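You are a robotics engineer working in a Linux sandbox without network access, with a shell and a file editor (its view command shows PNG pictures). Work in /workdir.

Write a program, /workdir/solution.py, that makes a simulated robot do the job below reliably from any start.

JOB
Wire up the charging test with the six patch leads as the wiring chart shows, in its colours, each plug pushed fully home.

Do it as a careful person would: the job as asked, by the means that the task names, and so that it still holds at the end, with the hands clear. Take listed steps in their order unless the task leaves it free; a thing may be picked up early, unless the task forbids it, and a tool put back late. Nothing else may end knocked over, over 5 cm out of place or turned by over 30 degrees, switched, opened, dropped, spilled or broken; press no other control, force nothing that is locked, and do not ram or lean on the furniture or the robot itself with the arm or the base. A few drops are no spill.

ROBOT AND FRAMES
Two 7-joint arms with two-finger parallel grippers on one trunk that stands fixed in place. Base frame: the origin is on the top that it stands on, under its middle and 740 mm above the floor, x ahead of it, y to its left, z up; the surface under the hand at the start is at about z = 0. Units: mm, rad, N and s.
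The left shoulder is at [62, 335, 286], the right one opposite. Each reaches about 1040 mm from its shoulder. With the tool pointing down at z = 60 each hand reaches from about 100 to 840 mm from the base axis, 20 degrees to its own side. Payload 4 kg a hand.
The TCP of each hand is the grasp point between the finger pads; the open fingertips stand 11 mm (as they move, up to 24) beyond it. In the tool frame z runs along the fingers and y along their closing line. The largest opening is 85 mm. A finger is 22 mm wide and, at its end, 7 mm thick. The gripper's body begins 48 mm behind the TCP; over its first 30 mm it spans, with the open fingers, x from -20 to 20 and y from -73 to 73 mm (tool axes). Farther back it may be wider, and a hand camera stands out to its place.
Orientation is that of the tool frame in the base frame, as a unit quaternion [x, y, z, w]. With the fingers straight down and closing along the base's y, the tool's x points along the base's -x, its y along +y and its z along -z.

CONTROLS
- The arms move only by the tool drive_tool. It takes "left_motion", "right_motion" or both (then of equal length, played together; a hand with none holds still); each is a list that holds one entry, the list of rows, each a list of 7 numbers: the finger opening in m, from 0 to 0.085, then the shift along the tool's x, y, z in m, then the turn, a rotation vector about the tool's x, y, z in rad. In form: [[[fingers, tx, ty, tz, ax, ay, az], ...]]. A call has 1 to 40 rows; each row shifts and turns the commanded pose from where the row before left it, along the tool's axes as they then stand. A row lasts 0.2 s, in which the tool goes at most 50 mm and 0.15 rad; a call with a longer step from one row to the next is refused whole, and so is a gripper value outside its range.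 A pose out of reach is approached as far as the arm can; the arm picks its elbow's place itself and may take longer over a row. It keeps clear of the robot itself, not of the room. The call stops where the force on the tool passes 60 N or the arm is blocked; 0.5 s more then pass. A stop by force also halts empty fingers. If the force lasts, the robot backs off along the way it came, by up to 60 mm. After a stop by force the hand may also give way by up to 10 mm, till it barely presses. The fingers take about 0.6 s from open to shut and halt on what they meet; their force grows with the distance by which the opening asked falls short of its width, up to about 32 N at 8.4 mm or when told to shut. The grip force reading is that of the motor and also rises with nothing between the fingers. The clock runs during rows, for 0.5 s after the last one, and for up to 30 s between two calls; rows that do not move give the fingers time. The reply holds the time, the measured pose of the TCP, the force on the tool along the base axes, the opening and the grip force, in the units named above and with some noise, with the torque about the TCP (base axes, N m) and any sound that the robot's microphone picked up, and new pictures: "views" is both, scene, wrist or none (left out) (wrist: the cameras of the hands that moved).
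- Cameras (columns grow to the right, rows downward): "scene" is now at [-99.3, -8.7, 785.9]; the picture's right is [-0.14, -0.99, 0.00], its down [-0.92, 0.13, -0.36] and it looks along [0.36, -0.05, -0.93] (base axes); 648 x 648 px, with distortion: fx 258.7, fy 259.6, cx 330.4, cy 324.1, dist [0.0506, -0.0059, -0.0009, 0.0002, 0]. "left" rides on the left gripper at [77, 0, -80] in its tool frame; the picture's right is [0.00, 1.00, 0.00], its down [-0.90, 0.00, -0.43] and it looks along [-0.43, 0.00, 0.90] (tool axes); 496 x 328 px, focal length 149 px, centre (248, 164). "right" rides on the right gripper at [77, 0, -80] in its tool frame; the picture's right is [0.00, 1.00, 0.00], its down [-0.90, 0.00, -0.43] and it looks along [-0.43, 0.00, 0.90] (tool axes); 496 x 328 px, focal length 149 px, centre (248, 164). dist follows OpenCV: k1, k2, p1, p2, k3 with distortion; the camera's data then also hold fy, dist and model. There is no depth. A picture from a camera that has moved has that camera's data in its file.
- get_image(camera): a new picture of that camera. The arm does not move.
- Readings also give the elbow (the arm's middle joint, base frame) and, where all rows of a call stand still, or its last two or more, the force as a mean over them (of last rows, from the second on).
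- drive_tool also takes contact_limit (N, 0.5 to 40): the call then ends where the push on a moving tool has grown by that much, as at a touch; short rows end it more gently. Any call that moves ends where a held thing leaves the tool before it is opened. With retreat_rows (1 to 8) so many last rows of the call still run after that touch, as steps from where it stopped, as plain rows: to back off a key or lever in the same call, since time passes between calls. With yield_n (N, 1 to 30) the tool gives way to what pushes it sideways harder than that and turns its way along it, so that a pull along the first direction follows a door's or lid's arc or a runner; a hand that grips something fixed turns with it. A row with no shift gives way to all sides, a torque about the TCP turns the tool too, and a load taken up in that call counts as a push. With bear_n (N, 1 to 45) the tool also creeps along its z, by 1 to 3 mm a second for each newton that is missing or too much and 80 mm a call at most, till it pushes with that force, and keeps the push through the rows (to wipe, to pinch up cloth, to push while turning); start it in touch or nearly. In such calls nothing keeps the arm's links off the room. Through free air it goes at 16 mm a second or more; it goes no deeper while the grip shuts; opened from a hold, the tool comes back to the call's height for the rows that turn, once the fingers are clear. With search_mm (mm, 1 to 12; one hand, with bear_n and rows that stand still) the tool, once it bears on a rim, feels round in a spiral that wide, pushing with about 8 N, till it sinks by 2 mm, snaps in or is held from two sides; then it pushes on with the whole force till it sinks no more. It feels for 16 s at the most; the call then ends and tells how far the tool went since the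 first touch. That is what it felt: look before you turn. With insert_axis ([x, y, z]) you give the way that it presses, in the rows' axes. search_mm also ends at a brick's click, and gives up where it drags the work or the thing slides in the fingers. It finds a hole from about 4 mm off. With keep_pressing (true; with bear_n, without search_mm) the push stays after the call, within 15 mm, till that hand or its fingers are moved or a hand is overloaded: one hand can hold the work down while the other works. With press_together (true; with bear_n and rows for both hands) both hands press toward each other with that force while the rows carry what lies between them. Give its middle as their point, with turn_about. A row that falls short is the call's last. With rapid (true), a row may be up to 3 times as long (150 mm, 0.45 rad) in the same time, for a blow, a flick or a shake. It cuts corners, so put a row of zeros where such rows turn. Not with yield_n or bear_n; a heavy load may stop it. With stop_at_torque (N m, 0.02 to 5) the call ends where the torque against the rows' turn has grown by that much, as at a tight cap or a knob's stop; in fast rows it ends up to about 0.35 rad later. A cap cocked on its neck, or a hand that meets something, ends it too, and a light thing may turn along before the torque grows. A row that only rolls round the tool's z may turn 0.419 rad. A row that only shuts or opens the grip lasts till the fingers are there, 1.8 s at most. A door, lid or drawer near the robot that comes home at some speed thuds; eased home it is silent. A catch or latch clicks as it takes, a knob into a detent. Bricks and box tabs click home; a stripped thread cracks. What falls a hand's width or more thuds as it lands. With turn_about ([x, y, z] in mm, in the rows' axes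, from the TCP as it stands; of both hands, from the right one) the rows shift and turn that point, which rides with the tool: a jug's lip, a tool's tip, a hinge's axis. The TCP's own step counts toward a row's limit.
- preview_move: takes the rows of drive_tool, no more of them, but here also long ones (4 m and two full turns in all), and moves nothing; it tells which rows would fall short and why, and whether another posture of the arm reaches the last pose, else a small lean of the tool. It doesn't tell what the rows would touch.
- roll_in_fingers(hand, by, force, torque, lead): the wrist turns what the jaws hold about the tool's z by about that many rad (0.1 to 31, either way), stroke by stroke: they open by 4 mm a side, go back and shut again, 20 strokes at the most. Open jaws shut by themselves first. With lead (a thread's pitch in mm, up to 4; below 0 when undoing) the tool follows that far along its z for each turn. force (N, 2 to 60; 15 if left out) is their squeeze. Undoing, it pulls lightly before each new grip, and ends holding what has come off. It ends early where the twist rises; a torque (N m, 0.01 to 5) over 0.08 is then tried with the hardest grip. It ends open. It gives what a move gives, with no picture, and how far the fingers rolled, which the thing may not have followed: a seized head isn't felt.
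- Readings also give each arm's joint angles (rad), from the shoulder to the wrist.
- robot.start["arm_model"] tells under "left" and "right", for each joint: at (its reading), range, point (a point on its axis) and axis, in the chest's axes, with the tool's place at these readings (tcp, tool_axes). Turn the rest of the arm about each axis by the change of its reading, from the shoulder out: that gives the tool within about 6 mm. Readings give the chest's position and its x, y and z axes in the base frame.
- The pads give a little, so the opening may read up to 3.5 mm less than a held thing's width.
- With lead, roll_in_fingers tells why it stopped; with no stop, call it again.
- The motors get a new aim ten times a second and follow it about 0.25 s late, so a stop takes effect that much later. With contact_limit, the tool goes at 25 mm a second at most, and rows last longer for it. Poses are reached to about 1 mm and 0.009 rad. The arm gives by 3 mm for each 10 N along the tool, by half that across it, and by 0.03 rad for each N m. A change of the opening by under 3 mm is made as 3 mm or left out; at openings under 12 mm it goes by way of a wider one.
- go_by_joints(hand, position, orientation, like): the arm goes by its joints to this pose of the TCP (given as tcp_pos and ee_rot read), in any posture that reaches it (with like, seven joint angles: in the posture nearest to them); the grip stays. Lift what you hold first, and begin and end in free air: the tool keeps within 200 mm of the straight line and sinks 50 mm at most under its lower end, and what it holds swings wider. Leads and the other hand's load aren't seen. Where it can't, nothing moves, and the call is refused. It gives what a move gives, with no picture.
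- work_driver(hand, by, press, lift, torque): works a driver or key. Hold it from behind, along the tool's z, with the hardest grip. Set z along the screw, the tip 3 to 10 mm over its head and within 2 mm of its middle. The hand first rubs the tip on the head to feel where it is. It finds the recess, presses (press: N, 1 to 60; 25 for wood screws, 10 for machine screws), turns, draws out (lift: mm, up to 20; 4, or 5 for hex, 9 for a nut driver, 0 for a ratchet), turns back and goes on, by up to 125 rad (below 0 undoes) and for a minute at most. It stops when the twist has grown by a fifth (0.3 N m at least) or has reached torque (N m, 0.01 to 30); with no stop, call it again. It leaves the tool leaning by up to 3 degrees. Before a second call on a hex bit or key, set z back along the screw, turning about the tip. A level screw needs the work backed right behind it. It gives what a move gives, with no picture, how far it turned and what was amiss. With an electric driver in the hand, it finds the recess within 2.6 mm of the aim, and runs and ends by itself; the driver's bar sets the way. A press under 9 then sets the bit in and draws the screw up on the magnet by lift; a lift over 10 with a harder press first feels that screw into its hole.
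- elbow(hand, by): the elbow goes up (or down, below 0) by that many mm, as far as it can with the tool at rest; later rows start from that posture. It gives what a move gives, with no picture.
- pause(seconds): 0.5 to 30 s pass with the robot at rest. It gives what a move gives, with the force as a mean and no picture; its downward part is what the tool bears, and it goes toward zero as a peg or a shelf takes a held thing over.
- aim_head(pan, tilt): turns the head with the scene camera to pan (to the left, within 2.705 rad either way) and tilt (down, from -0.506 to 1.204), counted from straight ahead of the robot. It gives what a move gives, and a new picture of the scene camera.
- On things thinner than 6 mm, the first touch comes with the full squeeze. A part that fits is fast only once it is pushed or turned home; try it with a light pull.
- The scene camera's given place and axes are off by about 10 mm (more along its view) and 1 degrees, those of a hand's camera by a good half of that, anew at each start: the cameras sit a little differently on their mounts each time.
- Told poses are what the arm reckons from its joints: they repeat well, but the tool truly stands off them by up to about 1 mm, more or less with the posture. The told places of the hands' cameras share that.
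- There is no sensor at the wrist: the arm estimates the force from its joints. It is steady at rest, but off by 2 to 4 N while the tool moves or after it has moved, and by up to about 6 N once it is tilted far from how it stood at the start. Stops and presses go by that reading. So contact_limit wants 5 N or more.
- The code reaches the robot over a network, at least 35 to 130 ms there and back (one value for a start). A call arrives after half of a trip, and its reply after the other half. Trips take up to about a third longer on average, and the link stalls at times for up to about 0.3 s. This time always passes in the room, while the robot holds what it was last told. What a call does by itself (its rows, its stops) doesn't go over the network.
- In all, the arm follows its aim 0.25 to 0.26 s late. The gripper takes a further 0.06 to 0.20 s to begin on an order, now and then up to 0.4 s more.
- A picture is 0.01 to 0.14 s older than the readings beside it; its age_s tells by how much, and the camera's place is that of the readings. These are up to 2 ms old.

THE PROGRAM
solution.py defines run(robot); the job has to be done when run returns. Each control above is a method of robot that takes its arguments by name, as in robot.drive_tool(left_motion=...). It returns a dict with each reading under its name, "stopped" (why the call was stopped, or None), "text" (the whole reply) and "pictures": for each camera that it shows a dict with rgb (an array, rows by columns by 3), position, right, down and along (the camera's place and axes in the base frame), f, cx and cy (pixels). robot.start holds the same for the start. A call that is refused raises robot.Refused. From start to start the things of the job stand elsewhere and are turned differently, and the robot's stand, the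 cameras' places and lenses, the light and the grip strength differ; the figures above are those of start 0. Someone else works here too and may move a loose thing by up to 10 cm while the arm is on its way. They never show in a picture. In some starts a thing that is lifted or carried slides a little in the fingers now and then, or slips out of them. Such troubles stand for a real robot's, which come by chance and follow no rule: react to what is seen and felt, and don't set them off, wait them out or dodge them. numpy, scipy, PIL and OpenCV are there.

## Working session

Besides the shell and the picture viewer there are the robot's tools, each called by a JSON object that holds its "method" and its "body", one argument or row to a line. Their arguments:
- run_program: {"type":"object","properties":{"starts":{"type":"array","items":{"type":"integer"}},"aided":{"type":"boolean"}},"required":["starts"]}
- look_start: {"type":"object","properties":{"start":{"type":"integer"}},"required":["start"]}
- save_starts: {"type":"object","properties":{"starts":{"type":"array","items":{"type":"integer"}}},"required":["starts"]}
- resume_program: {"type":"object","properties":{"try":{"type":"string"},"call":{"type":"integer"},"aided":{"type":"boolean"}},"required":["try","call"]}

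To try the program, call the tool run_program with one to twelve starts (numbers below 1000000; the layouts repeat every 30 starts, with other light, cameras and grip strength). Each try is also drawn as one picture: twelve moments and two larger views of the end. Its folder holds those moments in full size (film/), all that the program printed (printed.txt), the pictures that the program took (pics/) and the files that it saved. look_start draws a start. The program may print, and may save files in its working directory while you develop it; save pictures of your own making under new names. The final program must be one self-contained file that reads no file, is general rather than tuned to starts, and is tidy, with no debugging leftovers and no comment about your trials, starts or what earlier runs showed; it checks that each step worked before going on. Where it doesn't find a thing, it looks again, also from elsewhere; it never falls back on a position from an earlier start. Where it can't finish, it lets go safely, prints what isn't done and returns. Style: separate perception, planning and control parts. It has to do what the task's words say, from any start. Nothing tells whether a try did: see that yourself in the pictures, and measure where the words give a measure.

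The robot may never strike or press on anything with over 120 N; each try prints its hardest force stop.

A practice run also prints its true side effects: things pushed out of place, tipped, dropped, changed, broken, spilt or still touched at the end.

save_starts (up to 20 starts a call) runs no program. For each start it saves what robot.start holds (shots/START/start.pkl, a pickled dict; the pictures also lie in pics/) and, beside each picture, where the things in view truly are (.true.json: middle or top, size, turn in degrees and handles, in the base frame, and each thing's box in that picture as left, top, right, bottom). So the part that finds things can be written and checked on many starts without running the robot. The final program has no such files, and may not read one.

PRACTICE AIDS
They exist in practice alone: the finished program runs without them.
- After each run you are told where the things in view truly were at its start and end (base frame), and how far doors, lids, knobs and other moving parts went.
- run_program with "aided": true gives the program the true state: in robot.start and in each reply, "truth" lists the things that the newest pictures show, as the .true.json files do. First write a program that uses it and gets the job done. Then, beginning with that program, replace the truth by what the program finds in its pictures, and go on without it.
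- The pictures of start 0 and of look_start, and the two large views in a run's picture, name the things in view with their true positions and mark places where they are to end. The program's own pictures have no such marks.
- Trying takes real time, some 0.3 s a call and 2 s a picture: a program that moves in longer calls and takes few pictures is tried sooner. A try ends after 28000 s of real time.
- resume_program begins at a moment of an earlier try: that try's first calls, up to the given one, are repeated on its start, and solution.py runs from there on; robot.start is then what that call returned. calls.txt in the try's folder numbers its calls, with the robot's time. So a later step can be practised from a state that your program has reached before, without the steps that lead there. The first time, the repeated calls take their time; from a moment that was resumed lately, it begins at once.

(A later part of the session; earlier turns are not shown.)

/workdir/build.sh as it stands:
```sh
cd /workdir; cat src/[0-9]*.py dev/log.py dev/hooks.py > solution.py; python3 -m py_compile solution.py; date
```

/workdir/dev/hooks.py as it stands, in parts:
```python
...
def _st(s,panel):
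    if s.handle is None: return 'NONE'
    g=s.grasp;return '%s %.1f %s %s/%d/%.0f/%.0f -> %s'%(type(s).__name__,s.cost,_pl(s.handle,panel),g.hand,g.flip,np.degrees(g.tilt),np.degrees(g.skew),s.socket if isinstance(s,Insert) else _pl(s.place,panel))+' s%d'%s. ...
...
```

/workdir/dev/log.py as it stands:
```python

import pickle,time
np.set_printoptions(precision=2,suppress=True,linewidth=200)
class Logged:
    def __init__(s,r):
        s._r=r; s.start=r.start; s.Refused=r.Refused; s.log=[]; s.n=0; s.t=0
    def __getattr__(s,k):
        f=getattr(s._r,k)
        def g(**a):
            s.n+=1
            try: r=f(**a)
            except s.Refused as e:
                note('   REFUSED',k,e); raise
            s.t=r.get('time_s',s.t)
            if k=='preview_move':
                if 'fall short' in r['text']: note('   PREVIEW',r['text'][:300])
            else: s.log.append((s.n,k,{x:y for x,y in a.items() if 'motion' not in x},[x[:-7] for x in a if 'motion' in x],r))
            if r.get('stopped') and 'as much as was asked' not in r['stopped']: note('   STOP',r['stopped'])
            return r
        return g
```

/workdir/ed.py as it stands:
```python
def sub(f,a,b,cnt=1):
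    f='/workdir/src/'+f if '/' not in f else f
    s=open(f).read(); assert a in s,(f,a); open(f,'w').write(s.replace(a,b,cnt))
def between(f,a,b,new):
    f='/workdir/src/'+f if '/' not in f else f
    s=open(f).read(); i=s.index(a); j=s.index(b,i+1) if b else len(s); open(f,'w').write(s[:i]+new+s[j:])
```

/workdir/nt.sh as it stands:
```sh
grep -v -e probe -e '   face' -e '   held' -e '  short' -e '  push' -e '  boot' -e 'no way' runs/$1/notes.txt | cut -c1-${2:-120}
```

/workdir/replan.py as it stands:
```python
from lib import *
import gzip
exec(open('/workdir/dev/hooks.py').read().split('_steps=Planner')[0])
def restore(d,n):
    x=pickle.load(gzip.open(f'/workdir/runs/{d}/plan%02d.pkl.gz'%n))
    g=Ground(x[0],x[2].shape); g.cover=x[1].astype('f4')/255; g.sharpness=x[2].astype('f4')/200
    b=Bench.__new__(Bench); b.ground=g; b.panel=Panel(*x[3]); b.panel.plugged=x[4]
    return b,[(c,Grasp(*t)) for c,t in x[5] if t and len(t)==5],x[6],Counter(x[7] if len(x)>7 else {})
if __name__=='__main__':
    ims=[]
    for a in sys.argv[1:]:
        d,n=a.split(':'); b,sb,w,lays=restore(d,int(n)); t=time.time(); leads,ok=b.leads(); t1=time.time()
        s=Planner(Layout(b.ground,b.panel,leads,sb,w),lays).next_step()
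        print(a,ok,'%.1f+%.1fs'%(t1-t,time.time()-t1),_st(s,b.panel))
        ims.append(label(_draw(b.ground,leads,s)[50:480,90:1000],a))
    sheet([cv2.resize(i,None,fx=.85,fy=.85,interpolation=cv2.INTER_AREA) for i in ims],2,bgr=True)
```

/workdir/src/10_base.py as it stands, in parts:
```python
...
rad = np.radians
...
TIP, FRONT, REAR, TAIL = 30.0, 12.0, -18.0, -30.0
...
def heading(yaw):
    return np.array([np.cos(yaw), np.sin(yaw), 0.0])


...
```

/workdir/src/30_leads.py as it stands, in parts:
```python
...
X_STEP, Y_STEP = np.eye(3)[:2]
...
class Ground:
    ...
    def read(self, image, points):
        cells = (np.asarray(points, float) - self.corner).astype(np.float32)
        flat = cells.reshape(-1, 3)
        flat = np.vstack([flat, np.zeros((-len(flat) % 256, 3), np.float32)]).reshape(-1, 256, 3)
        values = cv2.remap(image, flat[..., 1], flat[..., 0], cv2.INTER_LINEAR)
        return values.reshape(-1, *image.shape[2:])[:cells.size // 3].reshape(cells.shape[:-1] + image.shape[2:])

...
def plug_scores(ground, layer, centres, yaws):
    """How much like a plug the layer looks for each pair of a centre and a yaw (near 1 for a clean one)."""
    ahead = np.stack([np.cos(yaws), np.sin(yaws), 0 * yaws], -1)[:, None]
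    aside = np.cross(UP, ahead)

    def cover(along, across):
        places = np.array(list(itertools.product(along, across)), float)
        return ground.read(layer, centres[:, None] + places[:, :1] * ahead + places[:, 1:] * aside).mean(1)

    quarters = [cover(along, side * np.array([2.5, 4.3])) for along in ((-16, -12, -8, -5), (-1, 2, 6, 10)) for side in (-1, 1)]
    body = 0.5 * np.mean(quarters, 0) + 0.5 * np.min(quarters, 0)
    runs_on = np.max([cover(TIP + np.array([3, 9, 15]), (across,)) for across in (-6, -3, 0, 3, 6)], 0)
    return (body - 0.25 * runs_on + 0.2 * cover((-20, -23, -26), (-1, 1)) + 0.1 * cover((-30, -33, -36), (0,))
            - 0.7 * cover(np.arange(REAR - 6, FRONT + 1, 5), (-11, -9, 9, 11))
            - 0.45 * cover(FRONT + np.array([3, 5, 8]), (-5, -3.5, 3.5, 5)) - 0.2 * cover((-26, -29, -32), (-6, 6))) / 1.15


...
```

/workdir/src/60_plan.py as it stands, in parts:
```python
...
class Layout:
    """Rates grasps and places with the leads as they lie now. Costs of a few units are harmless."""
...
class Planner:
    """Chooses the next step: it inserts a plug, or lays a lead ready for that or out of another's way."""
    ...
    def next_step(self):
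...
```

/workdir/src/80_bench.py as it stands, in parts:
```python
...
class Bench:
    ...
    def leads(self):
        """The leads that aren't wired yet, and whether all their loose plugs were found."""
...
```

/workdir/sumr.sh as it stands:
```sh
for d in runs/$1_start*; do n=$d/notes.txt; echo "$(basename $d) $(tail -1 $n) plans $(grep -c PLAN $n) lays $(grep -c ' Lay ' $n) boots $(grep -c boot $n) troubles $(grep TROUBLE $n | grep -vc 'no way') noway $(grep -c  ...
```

View /workdir/view/b.png

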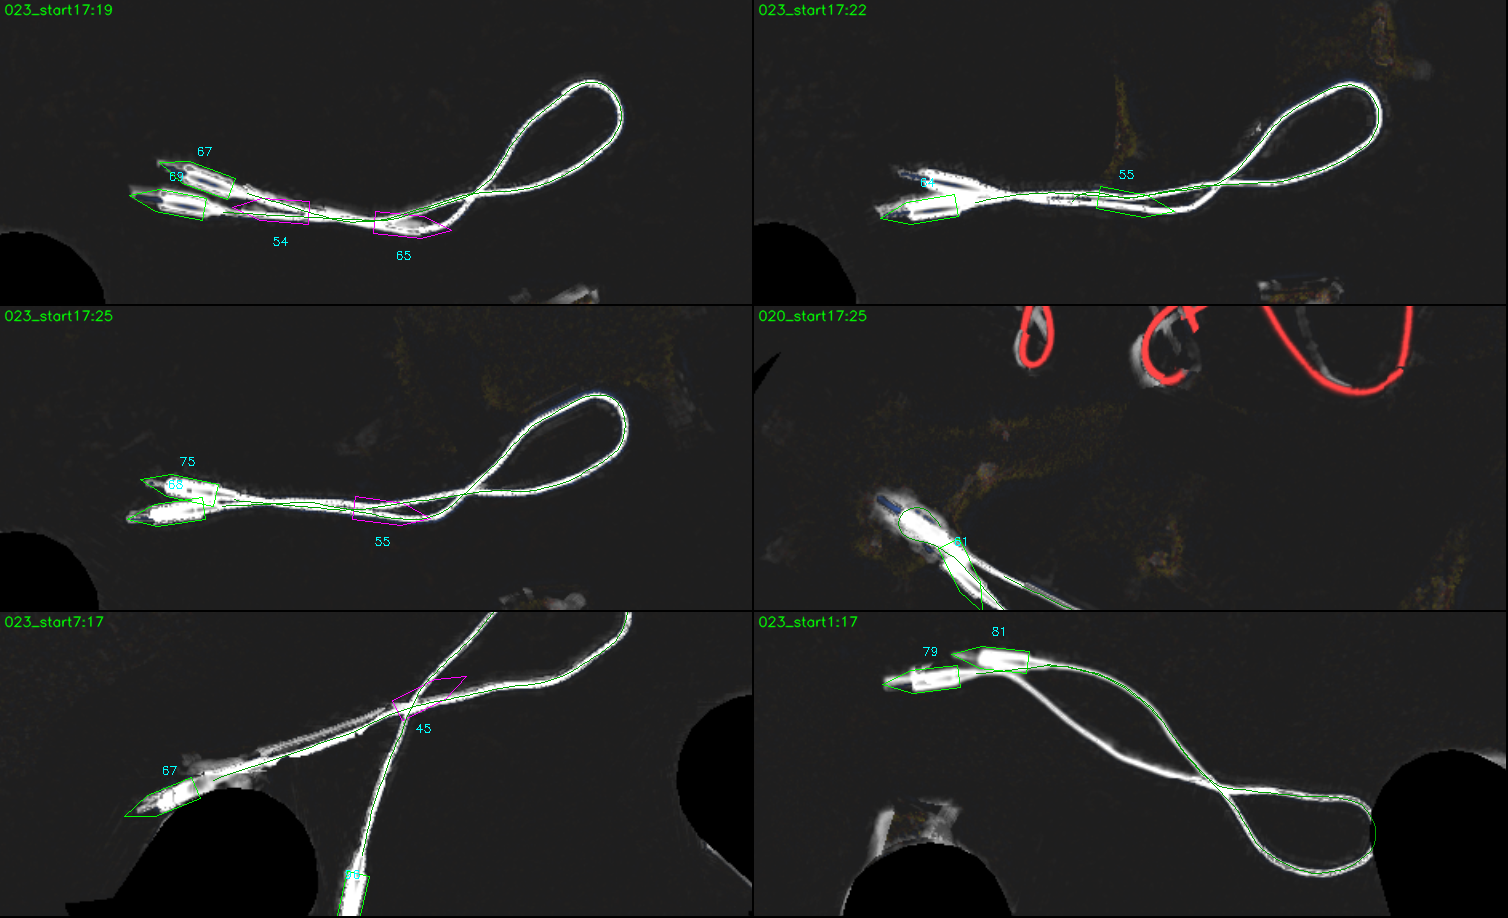

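```bash
cd /workdir && python - <<'E'
from ed import *
sub('30_leads.py',"""    runs_on = np.max([cover(TIP + np.array([3, 9, 15]), (across,)) for across in (-6, -3, 0, 3, 6)], 0)
""","""    fan = [[FRONT * X_STEP + reach * heading(angle) for reach in (21, 26, 31)] for angle in rad(np.arange(-42, 43, 7))]
    runs_on = np.max([cover_at(np.array(ray)) for ray in fan], 0)
""")
sub('30_leads.py',"""    def cover(along, across):
        places = np.array(list(itertools.product(along, across)), float)
        return ground.read(layer, centres[:, None] + places[:, :1] * ahead + places[:, 1:] * aside).mean(1)
""","""    def cover_at(places):
        return ground.read(layer, centres[:, None] + places[:, :1] * ahead + places[:, 1:2] * aside).mean(1)

    def cover(along, across):
        return cover_at(np.array(list(itertools.product(along, across)), float))
""")
E
cat > cmp.py <<'E'
from replan import *
import re
bad=0;tot=0
for d in sys.argv[1:]:
    for l in open(f'runs/{d}/notes.txt'):
        m=re.search(r'PLAN (\d+) \S+ (\d+) (.*)',l)
        if not m or int(m[1])>22: continue
        b,sb,w,lays=restore(d,int(m[1])); leads,ok=b.leads()
        s=_st(Planner(Layout(b.ground,b.panel,leads,sb,w),lays).next_step(),b.panel); tot+=1
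        f=lambda s:re.sub(r'\([^)]*\)','',' '.join(s.split()[:1]+s.split()[2:]))
        if f(s)!=f(m[3]) or (not ok and m[2]=='12'): bad+=1; print(d,m[1],ok,'\n   was',m[3],'\n   now',s)
print(bad,tot)
E
nproc; for d in 023_start1 023_start4 023_start5 023_start8 023_start10 023_start11; do python cmp.py $d > /tmp/c_$d.txt 2>&1 & done; wait; cat /tmp/c_023*.txt
```

```text
2
Traceback (most recent call last):
  File "/workdir/cmp.py", line 9, in <module>
    s=_st(Planner(Layout(b.ground,b.panel,leads,sb,w),lays).next_step(),b.panel); tot+=1
      ^^^
NameError: name '_st' is not defined
Traceback (most recent call last):
  File "/workdir/cmp.py", line 9, in <module>
    s=_st(Planner(Layout(b.ground,b.panel,leads,sb,w),lays).next_step(),b.panel); tot+=1
      ^^^
NameError: name '_st' is not defined
Traceback (most recent call last):
  File "/workdir/cmp.py", line 9, in <module>
    s=_st(Planner(Layout(b.ground,b.panel,leads,sb,w),lays).next_step(),b.panel); tot+=1
      ^^^
NameError: name '_st' is not defined
Traceback (most recent call last):
  File "/workdir/cmp.py", line 9, in <module>
    s=_st(Planner(Layout(b.ground,b.panel,leads,sb,w),lays).next_step(),b.panel); tot+=1
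      ^^^
NameError: name '_st' is not defined
Traceback (most recent call last):
  File "/workdir/cmp.py", line 9, in <module>
    s=_st(Planner(Layout(b.ground,b.panel,leads,sb,w),lays).next_step(),b.panel); tot+=1
      ^^^
NameError: name '_st' is not defined
Traceback (most recent call last):
  File "/workdir/cmp.py", line 9, in <module>
    s=_st(Planner(Layout(b.ground,b.panel,leads,sb,w),lays).next_step(),b.panel); tot+=1
      ^^^
NameError: name '_st' is not defined
```

```bash
cd /workdir && sed -i 's/^import re$/import re\nfrom replan import _st/' cmp.py && export OMP_NUM_THREADS=1; for d in 023_start1 023_start4 023_start5 023_start8 023_start10 023_start11; do python cmp.py $d > /tmp/c_$d.txt 2>&1 & done; wait; cat /tmp/c_023*.txt
```

```text
023_start1 19 True 
   was Lay 7.3 black(9,76,66) right/1/-24/0 -> black(-20,95,0) s0 
   now Lay 7.3 black(9,76,66) right/0/24/0 -> black(-20,95,0) s0
1 20
023_start10 17 True 
   was Insert 3.1 black(-26,345,122) right/0/22/0 -> charger - s0 
   now Lay 4.6 black(48,330,72) right/0/-12/-35 -> black(392,95,0) s0
1 18
023_start11 3 True 
   was Insert 0.6 red(223,119,70) left/0/22/0 -> switch OUT s1 
   now Insert 0.6 red(223,119,70) left/0/22/0 -> ammeter A s1
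023_start11 8 True 
   was Lay 7.1 blue(516,209,56) left/1/0/0 -> blue(304,165,60) s1 
   now Lay 7.3 blue(516,209,56) left/0/-12/0 -> blue(304,165,60) s1
2 16
023_start4 1 True 
   was Insert 0.9 red(176,106,102) left/0/22/0 -> ammeter A s1 
   now Insert 0.9 red(176,106,102) left/0/22/0 -> switch OUT s1
023_start4 5 True 
   was Lay 23.2 black~(407,139,117) left/0/0/0 -> black~(356,279,117) s0 
   now Lay 19.6 yellow(442,83,108) right/1/36/0 -> yellow(-144,100,-120) s-1
023_start4 6 True 
   was Lay 22.5 yellow(436,85,56) left/0/24/0 -> yellow(-144,100,-120) s-1 
   now Insert 4.1 yellow(436,85,56) left/0/22/0 -> bank S+ s-1
3 19
0 16
0 17
```

```bash
cd /workdir && bash build.sh && python -c "import ast;ast.parse(open('solution.py').read())" && df -h /workdir | tail -1
```

```text
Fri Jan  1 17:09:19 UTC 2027
/dev/vda        252G  5.6G   76G   7% /
```

{"method": "run_program", "body": {
  "starts": [13,14,15,16,18,19,20,21,22,23,24,25]
}}

```text
start 13: the program ran to its end; ended at 1554 s after 641 calls; force stops 0; side effects: none; picture: runs/024_start13/film.png
truly, at the start (base frame, mm): red patch lead middle [152.0, 232.0, 3.0]; red banana plug middle [185.0, 147.0, 6.0], turned 53.0 degrees; red banana plug middle [221.0, 172.0, 6.0], turned -159.0 degrees; red patch lead middle [373.0, 279.0, 3.0]; red banana plug middle [329.0, 199.0, 6.0], turned 3.0 degrees; red banana plug middle [371.0, 188.0, 6.0], turned 151.0 degrees; red patch lead middle [329.0, -207.0, 3.0]; red banana plug middle [297.0, -122.0, 6.0], turned 59.0 degrees; red banana plug middle [341.0, -116.0, 6.0], turned 160.0 degrees; black patch lead middle [258.0, -92.0, 2.0]; black banana plug middle [255.0, 76.0, 6.0], turned 0.0 degrees; black banana plug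 middle [298.0, 71.0, 6.0], turned -1.0 degrees; yellow patch lead middle [347.0, -445.0, 3.0]; yellow banana plug middle [318.0, -359.0, 6.0], turned 161.0 degrees; yellow banana plug middle [362.0, -356.0, 6.0], turned 39.0 degrees; blue patch lead middle [176.0, -339.0, 3.0]
truly, at the end (base frame, mm): red patch lead middle [324.0, -97.0, 29.0]; red banana plug middle [406.0, -141.0, 50.0], turned -91.0 degrees; red banana plug middle [406.0, -52.0, 50.0], turned 91.0 degrees; red patch lead middle [337.0, 120.0, 28.0]; red banana plug middle [406.0, 171.0, 50.0], turned -90.0 degrees; red banana plug middle [406.0, 81.0, 50.0], turned 90.0 degrees; red patch lead middle [332.0, 18.0, 30.0]; red banana plug middle [406.0, -23.0, 50.0], turned -85.0 degrees; red banana plug middle [406.0, 41.0, 50.0], turned 90.0 degrees; black patch lead middle [281.0, 21.0, 25.0]; black banana plug middle [406.0, -177.0, 50.0], turned 91.0 degrees; black banana plug middle [406.0, 215.0, 50.0], turned -90.0 degrees; yellow patch lead middle [327.0, -311.0, 30.0]; yellow banana plug middle [406.0, -249.0, 50.0], turned -89.0 degrees; yellow banana plug middle [406.0, -367.0, 50.0], turned 79.0 degrees; blue patch lead middle [339.0, -279.0, 30.0]

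start 14: the program ran to its end; ended at 1209 s after 488 calls; force stops 0; side effects: none; picture: runs/024_start14/film.png
truly, at the start (base frame, mm): red patch lead middle [224.0, 265.0, 3.0]; red banana plug middle [200.0, 178.0, 6.0], turned 16.0 degrees; red banana plug middle [244.0, 177.0, 6.0], turned 164.0 degrees; red patch lead middle [289.0, 258.0, 3.0]; red banana plug middle [295.0, 168.0, 6.0], turned 35.0 degrees; red banana plug middle [337.0, 181.0, 6.0], turned -177.0 degrees; red patch lead middle [326.0, -213.0, 3.0]; red banana plug middle [304.0, -124.0, 6.0], turned 35.0 degrees; red banana plug middle [348.0, -124.0, 6.0], turned 150.0 degrees; black patch lead middle [208.0, -118.0, 2.0]; black banana plug middle [227.0, 49.0, 6.0], turned -7.0 degrees; black banana plug middle [270.0, 38.0, 6.0], turned -8.0 degrees; yellow patch lead middle [373.0, -392.0, 3.0]; yellow banana plug middle [322.0, -317.0, 6.0], turned 178.0 degrees; yellow banana plug middle [363.0, -302.0, 6.0], turned 67.0 degrees; blue patch lead middle [201.0, -457.0, 3.0]
truly, at the end (base frame, mm): red patch lead middle [324.0, -96.0, 29.0]; red banana plug middle [406.0, -141.0, 50.0], turned -90.0 degrees; red banana plug middle [406.0, -52.0, 50.0], turned 94.0 degrees; red patch lead middle [336.0, 120.0, 29.0]; red banana plug middle [406.0, 171.0, 50.0], turned -92.0 degrees; red banana plug middle [406.0, 81.0, 50.0], turned 90.0 degrees; red patch lead middle [332.0, 18.0, 30.0]; red banana plug middle [406.0, -23.0, 50.0], turned -82.0 degrees; red banana plug middle [406.0, 41.0, 50.0], turned 89.0 degrees; black patch lead middle [308.0, 18.0, 24.0]; black banana plug middle [406.0, -177.0, 50.0], turned -75.0 degrees; black banana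 plug middle [406.0, 215.0, 50.0], turned -93.0 degrees; yellow patch lead middle [327.0, -310.0, 30.0]; yellow banana plug middle [406.0, -249.0, 50.0], turned -89.0 degrees; yellow banana plug middle [406.0, -367.0, 50.0], turned 93.0 degrees; blue patch lead middle [338.0, -278.0, 30.0]

start 15: the program ran to its end; ended at 1216 s after 512 calls; force stops 0; side effects: none; picture: runs/024_start15/film.png
truly, at the start (base frame, mm): red patch lead middle [186.0, 240.0, 3.0]; red banana plug middle [141.0, 162.0, 6.0], turned 1.0 degrees; red banana plug middle [183.0, 149.0, 6.0], turned 149.0 degrees; red patch lead middle [310.0, 257.0, 3.0]; red banana plug middle [315.0, 167.0, 6.0], turned 34.0 degrees; red banana plug middle [357.0, 179.0, 6.0], turned -177.0 degrees; red patch lead middle [313.0, -127.0, 3.0]; red banana plug middle [282.0, -41.0, 6.0], turned 46.0 degrees; red banana plug middle [325.0, -36.0, 6.0], turned 156.0 degrees; black patch lead middle [79.0, -132.0, 2.0]; black banana plug middle [112.0, 33.0, 6.0], turned -12.0 degrees; black banana plug middle [154.0, 18.0, 6.0], turned -13.0 degrees; yellow patch lead middle [292.0, -427.0, 3.0]; yellow banana plug middle [301.0, -337.0, 6.0], turned 138.0 degrees; yellow banana plug middle [342.0, -351.0, 6.0], turned 28.0 degrees; blue patch lead middle [372.0, -316.0, 3.0]
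truly, at the end (base frame, mm): red patch lead middle [324.0, -96.0, 29.0]; red banana plug middle [406.0, -141.0, 50.0], turned -90.0 degrees; red banana plug middle [406.0, -52.0, 50.0], turned 95.0 degrees; red patch lead middle [324.0, 124.0, 30.0]; red banana plug middle [406.0, 81.0, 50.0], turned 119.0 degrees; red banana plug middle [406.0, 171.0, 50.0], turned 90.0 degrees; red patch lead middle [323.0, 11.0, 28.0]; red banana plug middle [406.0, 41.0, 50.0], turned 83.0 degrees; red banana plug middle [406.0, -23.0, 50.0], turned 88.0 degrees; black patch lead middle [282.0, 19.0, 20.0]; black banana plug middle [406.0, 215.0, 50.0], turned -89.0 degrees; black banana plug middle [406.0, -177.0, 50.0], turned -44.0 degrees; yellow patch lead middle [328.0, -312.0, 29.0]; yellow banana plug middle [406.0, -249.0, 50.0], turned -90.0 degrees; yellow banana plug middle [406.0, -367.0, 50.0], turned 89.0 degrees; blue patch lead middle [339.0, -281.0, 29.0]

start 16: the program ran to its end; ended at 1813 s after 766 calls; force stops 0; side effects: none; picture: runs/024_start16/film.png
truly, at the start (base frame, mm): red patch lead middle [217.0, 307.0, 3.0]; red banana plug middle [187.0, 222.0, 6.0], turned 12.0 degrees; red banana plug middle [231.0, 217.0, 6.0], turned 160.0 degrees; red patch lead middle [377.0, 305.0, 3.0]; red banana plug middle [341.0, 222.0, 6.0], turned 9.0 degrees; red banana plug middle [384.0, 215.0, 6.0], turned 157.0 degrees; red patch lead middle [309.0, -64.0, 3.0]; red banana plug middle [333.0, 24.0, 6.0], turned 18.0 degrees; red banana plug middle [372.0, 2.0, 6.0], turned 124.0 degrees; black patch lead middle [273.0, -15.0, 2.0]; black banana plug middle [276.0, 130.0, 6.0], turned 27.0 degrees; black banana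 plug middle [317.0, 145.0, 6.0], turned 25.0 degrees; yellow patch lead middle [290.0, -259.0, 3.0]; yellow banana plug middle [280.0, -168.0, 6.0], turned 149.0 degrees; yellow banana plug middle [324.0, -175.0, 6.0], turned 39.0 degrees; blue patch lead middle [169.0, -312.0, 3.0]
truly, at the end (base frame, mm): red patch lead middle [326.0, -46.0, 26.0]; red banana plug middle [406.0, -91.0, 50.0], turned -91.0 degrees; red banana plug middle [406.0, -2.0, 50.0], turned -135.0 degrees; red patch lead middle [338.0, 172.0, 28.0]; red banana plug middle [406.0, 221.0, 50.0], turned -90.0 degrees; red banana plug middle [406.0, 131.0, 50.0], turned 89.0 degrees; red patch lead middle [332.0, 70.0, 31.0]; red banana plug middle [406.0, 27.0, 50.0], turned 81.0 degrees; red banana plug middle [406.0, 91.0, 50.0], turned 90.0 degrees; black patch lead middle [323.0, 77.0, 26.0]; black banana plug middle [406.0, -127.0, 50.0], turned 89.0 degrees; black banana plug middle [406.0, 265.0, 50.0], turned -90.0 degrees; yellow patch lead middle [330.0, -257.0, 25.0]; yellow banana plug middle [406.0, -199.0, 50.0], turned 87.0 degrees; yellow banana plug middle [406.0, -317.0, 50.0], turned 89.0 degrees; blue patch lead middle [338.0, -208.0, 36.0]
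Trying again: the left arm could not be parked.
Trying again: the left hand does not hold the black lead (opening 16.0 mm).
Trying again: the left hand does not hold the black lead (opening 16.0 mm).
Trying again: the left hand does not hold the black lead (opening 16.0 mm).
Trying again: something lies in the way of the fingers at the black lead.
Trying again: the right hand does not hold the black lead (opening 0.0 mm).

start 18: the program ran to its end; ended at 1322 s after 540 calls; force stops 0; side effects: none; picture: runs/024_start18/film.png
truly, at the start (base frame, mm): red patch lead middle [186.0, 248.0, 3.0]; red banana plug middle [204.0, 159.0, 6.0], turned 43.0 degrees; red banana plug middle [243.0, 178.0, 6.0], turned -169.0 degrees; red patch lead middle [314.0, 171.0, 3.0]; red banana plug middle [336.0, 82.0, 6.0], turned 46.0 degrees; red banana plug middle [375.0, 103.0, 6.0], turned -166.0 degrees; red patch lead middle [321.0, -203.0, 3.0]; red banana plug middle [280.0, -124.0, 6.0], turned 156.0 degrees; red banana plug middle [324.0, -115.0, 6.0], turned 88.0 degrees; black patch lead middle [157.0, -89.0, 2.0]; black banana plug middle [209.0, 70.0, 6.0], turned -18.0 degrees; black banana plug middle [248.0, 52.0, 6.0], turned -19.0 degrees; yellow patch lead middle [383.0, -330.0, 3.0]; yellow banana plug middle [326.0, -261.0, 6.0], turned 35.0 degrees; yellow banana plug middle [365.0, -240.0, 6.0], turned -158.0 degrees; blue patch lead middle [250.0, -405.0, 3.0]
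truly, at the end (base frame, mm): red patch lead middle [324.0, 125.0, 30.0]; red banana plug middle [406.0, 81.0, 50.0], turned -91.0 degrees; red banana plug middle [406.0, 171.0, 50.0], turned 89.0 degrees; red patch lead middle [322.0, 7.0, 31.0]; red banana plug middle [406.0, -23.0, 50.0], turned -160.0 degrees; red banana plug middle [406.0, 41.0, 50.0], turned 90.0 degrees; red patch lead middle [326.0, -99.0, 30.0]; red banana plug middle [406.0, -52.0, 50.0], turned -89.0 degrees; red banana plug middle [406.0, -141.0, 50.0], turned 90.0 degrees; black patch lead middle [282.0, 19.0, 21.0]; black banana plug middle [406.0, 215.0, 50.0], turned -61.0 degrees; black banana plug middle [406.0, -177.0, 50.0], turned 70.0 degrees; yellow patch lead middle [366.0, -332.0, 45.0]; yellow banana plug middle [406.0, -367.0, 50.0], turned -90.0 degrees; yellow banana plug middle [406.0, -249.0, 50.0], turned 90.0 degrees; blue patch lead middle [342.0, -281.0, 29.0]
Not done: the yellow plug for voltmeter V is not home.

start 19: the program ran to its end; ended at 1371 s after 528 calls; force stops 0; side effects: none; picture: runs/024_start19/film.png
truly, at the start (base frame, mm): red patch lead middle [140.0, 233.0, 3.0]; red banana plug middle [119.0, 144.0, 6.0], turned 18.0 degrees; red banana plug middle [163.0, 145.0, 6.0], turned 167.0 degrees; red patch lead middle [360.0, 214.0, 3.0]; red banana plug middle [320.0, 132.0, 6.0], turned 5.0 degrees; red banana plug middle [363.0, 123.0, 6.0], turned 153.0 degrees; red patch lead middle [362.0, -139.0, 3.0]; red banana plug middle [324.0, -56.0, 6.0], turned 53.0 degrees; red banana plug middle [367.0, -48.0, 6.0], turned 165.0 degrees; black patch lead middle [69.0, -107.0, 2.0]; black banana plug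 middle [155.0, 37.0, 6.0], turned -31.0 degrees; black banana plug middle [190.0, 10.0, 6.0], turned -32.0 degrees; yellow patch lead middle [290.0, -293.0, 7.0]; yellow banana plug middle [307.0, -204.0, 6.0], turned -25.0 degrees; yellow banana plug middle [347.0, -223.0, 6.0], turned -24.0 degrees; blue patch lead middle [294.0, -420.0, 3.0]
truly, at the end (base frame, mm): red patch lead middle [324.0, -96.0, 29.0]; red banana plug middle [406.0, -141.0, 50.0], turned -91.0 degrees; red banana plug middle [406.0, -52.0, 50.0], turned 91.0 degrees; red patch lead middle [337.0, 118.0, 29.0]; red banana plug middle [406.0, 171.0, 50.0], turned 95.0 degrees; red banana plug middle [406.0, 81.0, 50.0], turned 91.0 degrees; red patch lead middle [322.0, 9.0, 29.0]; red banana plug middle [406.0, 41.0, 50.0], turned -89.0 degrees; red banana plug middle [406.0, -23.0, 50.0], turned 89.0 degrees; black patch lead middle [282.0, 19.0, 21.0]; black banana plug middle [406.0, 215.0, 50.0], turned -87.0 degrees; black banana plug middle [406.0, -177.0, 50.0], turned -84.0 degrees; yellow patch lead middle [327.0, -311.0, 32.0]; yellow banana plug middle [406.0, -249.0, 50.0], turned -89.0 degrees; yellow banana plug middle [406.0, -367.0, 50.0], turned 76.0 degrees; blue patch lead middle [339.0, -279.0, 30.0]

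start 20: the program ran to its end; ended at 1412 s after 577 calls; force stops 0; side effects: none; picture: runs/024_start20/film.png
truly, at the start (base frame, mm): red patch lead middle [227.0, 284.0, 3.0]; red banana plug middle [184.0, 204.0, 6.0], turned 4.0 degrees; red banana plug middle [227.0, 193.0, 6.0], turned 152.0 degrees; red patch lead middle [288.0, 202.0, 3.0]; red banana plug middle [290.0, 112.0, 6.0], turned 33.0 degrees; red banana plug middle [333.0, 123.0, 6.0], turned -179.0 degrees; red patch lead middle [367.0, -118.0, 3.0]; red banana plug middle [340.0, -31.0, 6.0], turned 38.0 degrees; red banana plug middle [384.0, -28.0, 6.0], turned 153.0 degrees; black patch lead middle [223.0, -95.0, 2.0]; black banana plug middle [144.0, 54.0, 6.0], turned 27.0 degrees; black banana plug middle [185.0, 69.0, 6.0], turned 27.0 degrees; yellow patch lead middle [369.0, -302.0, 3.0]; yellow banana plug middle [350.0, -213.0, 6.0], turned 155.0 degrees; yellow banana plug middle [394.0, -215.0, 6.0], turned 45.0 degrees; blue patch lead middle [182.0, -422.0, 3.0]
truly, at the end (base frame, mm): red patch lead middle [326.0, -96.0, 27.0]; red banana plug middle [406.0, -141.0, 50.0], turned -90.0 degrees; red banana plug middle [406.0, -52.0, 50.0], turned 94.0 degrees; red patch lead middle [337.0, 119.0, 29.0]; red banana plug middle [406.0, 171.0, 50.0], turned 98.0 degrees; red banana plug middle [406.0, 81.0, 50.0], turned 90.0 degrees; red patch lead middle [332.0, 18.0, 30.0]; red banana plug middle [406.0, -23.0, 50.0], turned -90.0 degrees; red banana plug middle [406.0, 41.0, 50.0], turned 90.0 degrees; black patch lead middle [309.0, 17.0, 24.0]; black banana plug middle [406.0, 215.0, 50.0], turned -91.0 degrees; black banana plug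 middle [406.0, -177.0, 50.0], turned 92.0 degrees; yellow patch lead middle [328.0, -307.0, 28.0]; yellow banana plug middle [406.0, -249.0, 50.0], turned -89.0 degrees; yellow banana plug middle [406.0, -367.0, 50.0], turned 82.0 degrees; blue patch lead middle [330.0, -273.0, 40.0]

start 21: the program ran to its end; ended at 1284 s after 522 calls; force stops 0; side effects: none; picture: runs/024_start21/film.png
truly, at the start (base frame, mm): red patch lead middle [190.0, 299.0, 3.0]; red banana plug middle [166.0, 211.0, 6.0], turned 16.0 degrees; red banana plug middle [210.0, 210.0, 6.0], turned 165.0 degrees; red patch lead middle [338.0, 165.0, 3.0]; red banana plug middle [333.0, 74.0, 6.0], turned 29.0 degrees; red banana plug middle [376.0, 83.0, 6.0], turned 177.0 degrees; red patch lead middle [332.0, -215.0, 3.0]; red banana plug middle [343.0, -124.0, 6.0], turned 14.0 degrees; red banana plug middle [384.0, -139.0, 6.0], turned 129.0 degrees; black patch lead middle [246.0, -147.0, 2.0]; black banana plug middle [245.0, 21.0, 6.0], turned 0.0 degrees; black banana plug middle [288.0, 15.0, 6.0], turned -2.0 degrees; yellow patch lead middle [354.0, -383.0, 3.0]; yellow banana plug middle [314.0, -301.0, 6.0], turned 169.0 degrees; yellow banana plug middle [357.0, -292.0, 6.0], turned 59.0 degrees; blue patch lead middle [195.0, -371.0, 3.0]
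truly, at the end (base frame, mm): red patch lead middle [326.0, -96.0, 27.0]; red banana plug middle [406.0, -141.0, 50.0], turned -90.0 degrees; red banana plug middle [406.0, -52.0, 50.0], turned -178.0 degrees; red patch lead middle [338.0, 118.0, 29.0]; red banana plug middle [406.0, 171.0, 50.0], turned 97.0 degrees; red banana plug middle [406.0, 81.0, 50.0], turned 90.0 degrees; red patch lead middle [323.0, 9.0, 29.0]; red banana plug middle [406.0, 41.0, 50.0], turned -89.0 degrees; red banana plug middle [406.0, -23.0, 50.0], turned 90.0 degrees; black patch lead middle [299.0, 17.0, 29.0]; black banana plug middle [406.0, -177.0, 50.0], turned -83.0 degrees; black banana plug middle [406.0, 215.0, 50.0], turned -92.0 degrees; yellow patch lead middle [327.0, -310.0, 29.0]; yellow banana plug middle [406.0, -249.0, 50.0], turned -89.0 degrees; yellow banana plug middle [406.0, -367.0, 50.0], turned 84.0 degrees; blue patch lead middle [339.0, -278.0, 30.0]

start 22: the program ran to its end; ended at 1252 s after 496 calls; force stops 0; side effects: none; picture: runs/024_start22/film.png
truly, at the start (base frame, mm): red patch lead middle [170.0, 228.0, 3.0]; red banana plug middle [170.0, 137.0, 6.0], turned 32.0 degrees; red banana plug middle [213.0, 148.0, 6.0], turned 180.0 degrees; red patch lead middle [330.0, 210.0, 3.0]; red banana plug middle [264.0, 147.0, 6.0], turned -15.0 degrees; red banana plug middle [301.0, 124.0, 6.0], turned 133.0 degrees; red patch lead middle [324.0, -72.0, 3.0]; red banana plug middle [301.0, 16.0, 6.0], turned 41.0 degrees; red banana plug middle [345.0, 17.0, 6.0], turned 150.0 degrees; black patch lead middle [225.0, -180.0, 2.0]; black banana plug middle [106.0, -62.0, 6.0], turned 45.0 degrees; black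 banana plug middle [141.0, -35.0, 6.0], turned 44.0 degrees; yellow patch lead middle [349.0, -297.0, 3.0]; yellow banana plug middle [333.0, -208.0, 6.0], turned 138.0 degrees; yellow banana plug middle [377.0, -211.0, 6.0], turned 62.0 degrees; blue patch lead middle [215.0, -451.0, 3.0]
truly, at the end (base frame, mm): red patch lead middle [324.0, -96.0, 30.0]; red banana plug middle [406.0, -141.0, 50.0], turned -90.0 degrees; red banana plug middle [406.0, -52.0, 50.0], turned 98.0 degrees; red patch lead middle [337.0, 119.0, 29.0]; red banana plug middle [406.0, 171.0, 50.0], turned 96.0 degrees; red banana plug middle [406.0, 81.0, 50.0], turned 91.0 degrees; red patch lead middle [332.0, 20.0, 30.0]; red banana plug middle [406.0, -23.0, 50.0], turned 69.0 degrees; red banana plug middle [406.0, 41.0, 50.0], turned 90.0 degrees; black patch lead middle [305.0, 24.0, 21.0]; black banana plug middle [406.0, 215.0, 50.0], turned -88.0 degrees; black banana plug middle [406.0, -177.0, 50.0], turned -94.0 degrees; yellow patch lead middle [342.0, -316.0, 29.0]; yellow banana plug middle [406.0, -367.0, 50.0], turned -90.0 degrees; yellow banana plug middle [406.0, -249.0, 50.0], turned -88.0 degrees; blue patch lead middle [339.0, -279.0, 31.0]
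Trying again: the left hand has no way to [ 331. -222.   71.].

start 23: the program ran to its end; ended at 1752 s after 708 calls; force stops 0; side effects: none; picture: runs/024_start23/film.png
truly, at the start (base frame, mm): red patch lead middle [95.0, 208.0, 3.0]; red banana plug middle [97.0, 117.0, 6.0], turned 33.0 degrees; red banana plug middle [140.0, 129.0, 6.0], turned -179.0 degrees; red patch lead middle [348.0, 230.0, 3.0]; red banana plug middle [326.0, 142.0, 6.0], turned 17.0 degrees; red banana plug middle [370.0, 142.0, 6.0], turned 165.0 degrees; red patch lead middle [302.0, -219.0, 3.0]; red banana plug middle [276.0, -131.0, 6.0], turned 159.0 degrees; red banana plug middle [320.0, -129.0, 6.0], turned 154.0 degrees; black patch lead middle [268.0, -98.0, 2.0]; black banana plug middle [274.0, 44.0, 6.0], turned 30.0 degrees; black banana plug middle [314.0, 61.0, 6.0], turned 28.0 degrees; yellow patch lead middle [348.0, -451.0, 3.0]; yellow banana plug middle [329.0, -362.0, 6.0], turned 155.0 degrees; yellow banana plug middle [373.0, -364.0, 6.0], turned 33.0 degrees; blue patch lead middle [171.0, -356.0, 3.0]
truly, at the end (base frame, mm): red patch lead middle [334.0, 21.0, 29.0]; red banana plug middle [406.0, 41.0, 50.0], turned -90.0 degrees; red banana plug middle [406.0, -23.0, 50.0], turned 91.0 degrees; red patch lead middle [337.0, 118.0, 29.0]; red banana plug middle [406.0, 171.0, 50.0], turned -101.0 degrees; red banana plug middle [406.0, 81.0, 50.0], turned 90.0 degrees; red patch lead middle [325.0, -94.0, 26.0]; red banana plug middle [406.0, -52.0, 50.0], turned -89.0 degrees; red banana plug middle [405.0, -141.0, 50.0], turned 90.0 degrees; black patch lead middle [345.0, 37.0, 47.0]; black banana plug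 middle [406.0, 215.0, 50.0], turned 91.0 degrees; black banana plug middle [406.0, -177.0, 50.0], turned -89.0 degrees; yellow patch lead middle [329.0, -307.0, 26.0]; yellow banana plug middle [406.0, -249.0, 50.0], turned -89.0 degrees; yellow banana plug middle [406.0, -367.0, 50.0], turned 84.0 degrees; blue patch lead middle [332.0, -270.0, 41.0]
Trying again: the black lead does not lie as was thought.
Trying again: the right hand did not get to [ 265. -388.  143.]: stopped in row 9 (right hand): the arm was blocked (upper arm on something outside); the commanded pose is now the measured one.

start 24: the program ran to its end; ended at 1339 s after 534 calls; force stops 0; side effects: none; picture: runs/024_start24/film.png
truly, at the start (base frame, mm): red patch lead middle [152.0, 276.0, 3.0]; red banana plug middle [155.0, 185.0, 6.0], turned 33.0 degrees; red banana plug middle [197.0, 197.0, 6.0], turned -179.0 degrees; red patch lead middle [305.0, 173.0, 3.0]; red banana plug middle [284.0, 84.0, 6.0], turned 18.0 degrees; red banana plug middle [328.0, 85.0, 6.0], turned 166.0 degrees; red patch lead middle [281.0, -166.0, 3.0]; red banana plug middle [299.0, -76.0, 6.0], turned 15.0 degrees; red banana plug middle [339.0, -95.0, 6.0], turned 124.0 degrees; black patch lead middle [148.0, -147.0, 2.0]; black banana plug middle [139.0, 21.0, 6.0], turned 3.0 degrees; black banana plug middle [182.0, 17.0, 6.0], turned 2.0 degrees; yellow patch lead middle [311.0, -369.0, 3.0]; yellow banana plug middle [312.0, -278.0, 6.0], turned 142.0 degrees; yellow banana plug middle [355.0, -289.0, 6.0], turned 20.0 degrees; blue patch lead middle [183.0, -425.0, 3.0]
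truly, at the end (base frame, mm): red patch lead middle [324.0, -96.0, 29.0]; red banana plug middle [406.0, -141.0, 50.0], turned -93.0 degrees; red banana plug middle [406.0, -52.0, 50.0], turned 90.0 degrees; red patch lead middle [323.0, 7.0, 29.0]; red banana plug middle [406.0, -23.0, 50.0], turned 129.0 degrees; red banana plug middle [406.0, 41.0, 50.0], turned 92.0 degrees; red patch lead middle [323.0, 124.0, 31.0]; red banana plug middle [406.0, 171.0, 50.0], turned -91.0 degrees; red banana plug middle [406.0, 81.0, 50.0], turned 79.0 degrees; black patch lead middle [282.0, 18.0, 21.0]; black banana plug middle [406.0, 215.0, 50.0], turned -85.0 degrees; black banana plug middle [406.0, -177.0, 50.0], turned -65.0 degrees; yellow patch lead middle [327.0, -311.0, 30.0]; yellow banana plug middle [406.0, -249.0, 50.0], turned -90.0 degrees; yellow banana plug middle [406.0, -367.0, 50.0], turned 81.0 degrees; blue patch lead middle [340.0, -280.0, 30.0]

start 25: the program ran to its end; ended at 1134 s after 470 calls; force stops 0; side effects: none; picture: runs/024_start25/film.png
truly, at the start (base frame, mm): red patch lead middle [207.0, 290.0, 3.0]; red banana plug middle [189.0, 201.0, 6.0], turned 20.0 degrees; red banana plug middle [232.0, 203.0, 6.0], turned 168.0 degrees; red patch lead middle [378.0, 257.0, 3.0]; red banana plug middle [322.0, 185.0, 6.0], turned -6.0 degrees; red banana plug middle [362.0, 168.0, 6.0], turned 142.0 degrees; red patch lead middle [298.0, -50.0, 3.0]; red banana plug middle [303.0, 41.0, 6.0], turned 23.0 degrees; red banana plug middle [346.0, 28.0, 6.0], turned 132.0 degrees; black patch lead middle [96.0, -74.0, 2.0]; black banana plug middle [180.0, 72.0, 6.0], turned -30.0 degrees; black banana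 plug middle [215.0, 45.0, 6.0], turned -31.0 degrees; yellow patch lead middle [304.0, -388.0, 3.0]; yellow banana plug middle [283.0, -300.0, 6.0], turned 156.0 degrees; yellow banana plug middle [327.0, -300.0, 6.0], turned 34.0 degrees; blue patch lead middle [215.0, -425.0, 3.0]
truly, at the end (base frame, mm): red patch lead middle [325.0, -97.0, 27.0]; red banana plug middle [406.0, -141.0, 50.0], turned -91.0 degrees; red banana plug middle [406.0, -52.0, 50.0], turned -104.0 degrees; red patch lead middle [323.0, 125.0, 31.0]; red banana plug middle [406.0, 81.0, 50.0], turned 97.0 degrees; red banana plug middle [406.0, 171.0, 50.0], turned 89.0 degrees; red patch lead middle [331.0, 20.0, 32.0]; red banana plug middle [406.0, -23.0, 50.0], turned 74.0 degrees; red banana plug middle [406.0, 41.0, 50.0], turned 90.0 degrees; black patch lead middle [282.0, 19.0, 21.0]; black banana plug middle [406.0, 215.0, 50.0], turned 80.0 degrees; black banana plug middle [406.0, -177.0, 50.0], turned 84.0 degrees; yellow patch lead middle [327.0, -310.0, 30.0]; yellow banana plug middle [406.0, -249.0, 50.0], turned -89.0 degrees; yellow banana plug middle [406.0, -367.0, 50.0], turned 88.0 degrees; blue patch lead middle [339.0, -279.0, 30.0]
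```

```bash
cd /workdir; bash sumr.sh 024; bash nt.sh 024_start23 200 | grep -v PREVIEW | tail -32; echo; bash nt.sh 024_start16 200 | grep -v PREVIEW | tail -42
```

```text
024_start13 [641 1554] END 12 plans 20 lays 7 boots 7 troubles 0 noway 0 stops 2 loose 1
024_start14 [488 1209] END 12 plans 15 lays 3 boots 7 troubles 0 noway 0 stops 1 loose 0
024_start15 [512 1216] END 12 plans 16 lays 4 boots 4 troubles 0 noway 0 stops 0 loose 0
024_start16 [766 1812] END 12 plans 24 lays 9 boots 7 troubles 6 noway 1 stops 1 loose 0
024_start18 [540 1322] END 12 plans 17 lays 5 boots 6 troubles 0 noway 1 stops 2 loose 3
024_start19 [528 1371] END 12 plans 17 lays 5 boots 7 troubles 0 noway 0 stops 0 loose 0
024_start20 [577 1412] END 12 plans 19 lays 7 boots 9 troubles 0 noway 0 stops 1 loose 0
024_start21 [522 1284] END 12 plans 17 lays 5 boots 6 troubles 0 noway 0 stops 1 loose 0
024_start22 [496 1252] END 12 plans 17 lays 4 boots 6 troubles 0 noway 1 stops 1 loose 0
024_start23 [708 1752] END 12 plans 24 lays 12 boots 7 troubles 2 noway 0 stops 3 loose 0
024_start24 [534 1339] END 12 plans 16 lays 4 boots 5 troubles 0 noway 0 stops 2 loose 1
024_start25 [470 1134] END 12 plans 14 lays 2 boots 7 troubles 0 noway 1 stops 0 loose 0
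[66 169] PLAN 2 0.9s 12 Lay 8.0 yellow(578,86,86) left/0/-24/35 -> yellow(416,130,60) s1
[87 233] PLAN 3 0.1s 12 Insert 3.3 yellow(412,128,60) left/0/22/0 -> bank S+ s1
[113 306]    STOP stopped in row 39 (left hand): the arm was blocked; the commanded pose is now the measured one
[120 314] PLAN 4 0.0s 12 Insert 0.8 yellow(544,47,-24) left/0/22/0 -> voltmeter V s0
[144 364] PLAN 5 0.6s 12 Lay 11.2 blue(481,232,94) left/0/-24/0 -> blue(52,130,60) s-1
[167 440] PLAN 6 0.0s 12 Insert 6.4 blue(25,158,50) left/0/22/0 -> voltmeter COM s1
[201 546] PLAN 7 0.1s 12 Lay 6.0 blue(646,64,-16) left/0/24/-35 -> blue(428,95,-0) s0
[220 591] PLAN 8 0.0s 12 Insert 2.6 blue(436,92,26) left/0/22/0 -> bank S- s0
[279 676] PLAN 9 2.1s 12 Lay 14.8 black(149,105,112) right/1/0/0 -> black(150,255,112) s0
[302 736] PLAN 10 0.0s 12 Insert 0.4 red(68,89,-88) right/0/22/0 -> charger + s-1
[328 801] PLAN 11 0.0s 12 Insert 0.9 red(-25,42,16) right/0/22/0 -> switch IN s0
[354 859] PLAN 12 6.0s 12 Lay 22.7 red(279,200,66) right/1/24/0 -> red(332,240,90) s-1
[375 926] PLAN 13 6.8s 12 Lay 22.8 black(170,145,110) right/1/0/0 -> black(170,260,110) s0
[379 941] TROUBLE the black lead does not lie as was thought
[384 951] PLAN 14 6.7s 12 Lay 21.5 red(326,241,100) right/1/36/0 -> red(416,200,90) s-1
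[405 1017]    STOP stopped in row 9 (right hand): the arm was blocked (upper arm on something outside); the commanded pose is now the measured one
[405 1017] TROUBLE the right hand did not get to [ 265. -388.  143.]: stopped in row 9 (right hand): the arm was blocked (upper arm on something outside); the commanded pose is now the measured one
[413 1044] PLAN 15 5.1s 12 Lay 22.3 red(413,195,102) right/1/36/0 -> red(416,200,90) s-1
[433 1106] PLAN 16 3.3s 12 Lay 20.6 black~(233,153,-102) right/0/12/0 -> black~(273,261,-102) s0
[455 1151] PLAN 17 1.6s 12 Lay 12.8 red(82,280,-76) right/0/0/0 -> red(108,200,-60) s1
[476 1211] PLAN 18 0.0s 12 Insert 4.2 red(107,198,-64) right/0/22/0 -> ammeter A s1
[519 1300] PLAN 19 0.0s 12 Insert 0.2 red(325,51,-26) right/0/22/0 -> switch OUT s0
[545 1356] PLAN 20 0.4s 12 Lay 8.8 red(418,201,94) left/0/0/0 -> red(388,100,-0) s-1
[568 1431] PLAN 21 0.0s 12 Insert 0.2 red(330,110,-8) left/0/22/0 -> ammeter COM s1
[594 1494] PLAN 22 0.0s 12 Insert 0.0 red(364,75,-10) left/0/22/0 -> bank + s0
[631 1553] PLAN 23 1.3s 12 Insert 0.8 black(189,250,106) left/0/22/0 -> bank - s0
[665 1633] PLAN 24 0.0s 12 Insert 2.5 black(287,205,146) right/0/22/0 -> charger - s0
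[689 1711]    STOP stopped in row 39 (right hand): the arm was blocked; the commanded pose is now the measured one
[706 1740] LOOSE {}
[706 1740] LOOSE {}
[706 1740] LOOSE {}
[708 1752] END 12

[51 121] PLAN 1 0.1s 12 Insert 4.1 yellow(433,137,82) left/0/22/0 -> bank S+ s1
[83 212] PLAN 2 0.0s 12 Insert 2.0 yellow(527,28,-8) left/0/22/0 -> voltmeter V s0
[107 262] PLAN 3 0.2s 12 Lay 5.6 blue(492,216,56) left/0/0/0 -> blue(472,200,-60) s1
[127 319] PLAN 4 0.0s 12 Insert 3.2 blue(473,199,-64) left/0/22/0 -> voltmeter COM s1
[156 401]    STOP stopped in row 39 (left hand): the arm was blocked; the commanded pose is now the measured one
[168 430] PLAN 5 0.3s 12 Lay 17.4 blue~(611,97,152) left/0/-12/0 -> blue~(639,172,152) s0
[192 483] PLAN 6 0.0s 12 Insert 0.3 blue(675,134,-54) left/0/22/0 -> bank S- s0
[220 545] PLAN 7 3.4s 12 Lay 15.5 black(118,102,110) right/1/12/0 -> black(118,252,110) s0
[245 612] PLAN 8 1.5s 12 Lay 16.5 black~(191,126,94) right/1/0/0 -> black~(140,267,94) s0
[283 684] PLAN 9 1.3s 11 Insert 0.6 red(242,82,58) left/0/22/0 -> ammeter A s1
[326 797] PLAN 10 0.0s 11 Insert 0.9 red(310,39,-16) right/0/22/0 -> switch OUT s0
[328 798] TROUBLE the left arm could not be parked
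[333 805] PLAN 11 0.2s 12 Insert 6.8 red(310,42,-18) right/0/22/0 -> switch OUT s0
[358 870] PLAN 12 0.7s 12 Lay 4.8 red(42,76,-98) right/0/-12/0 -> red(108,165,-90) s-1
[378 931] PLAN 13 0.0s 12 Insert 0.2 red(109,168,-88) right/0/22/0 -> charger + s-1
[411 1011] PLAN 14 0.0s 12 Insert 0.0 red(-33,45,18) right/0/22/0 -> switch IN s0
[433 1059] PLAN 15 0.0s 12 Insert 6.0 red(47,189,-96) right/0/22/0 -> ammeter COM s1
[465 1145] PLAN 16 0.0s 12 Insert 1.6 red(334,28,-8) left/0/22/0 -> bank + s0
[500 1225] PLAN 17 0.7s 12 Lay 3.6 black(56,305,120) left/0/36/0 -> black(392,75,-0) s0
[513 1251] TROUBLE the left hand does not hold the black lead (opening 16.0 mm)
[529 1280] PLAN 18 1.0s 11 Insert 5.5 black(58,306,122) left/0/22/0 -> bank - s0
[542 1304] TROUBLE the left hand does not hold the black lead (opening 16.0 mm)
[558 1334] PLAN 19 1.0s 11 Insert 11.4 black(58,308,122) left/0/22/0 -> bank - s0
[571 1356] TROUBLE the left hand does not hold the black lead (opening 16.0 mm)
[587 1385] PLAN 20 3.3s 11 Lay 14.7 black~(155,271,-86) left/1/24/0 -> black~(172,224,-86) s0
[622 1453] PLAN 21 1.1s 11 Lay 10.8 black(103,292,154) right/1/-36/0 -> black(-20,95,25) s0
[644 1509] TROUBLE something lies in the way of the fingers at the black lead
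[657 1540] PLAN 22 0.3s 11 Lay 14.2 black(90,279,122) right/1/-24/-35 -> black(-0,95,-0) s0
[678 1590] TROUBLE the right hand does not hold the black lead (opening 0.0 mm)
[686 1608] PLAN 23 0.6s 12 Insert 2.0 black(86,292,120) left/0/22/0 -> bank - s0
[717 1693] PLAN 24 0.0s 12 Insert 2.2 black(123,313,142) right/0/22/0 -> charger - s0
[764 1800] LOOSE {}
[764 1800] LOOSE {}
[764 1800] LOOSE {}
[766 1812] END 12
```

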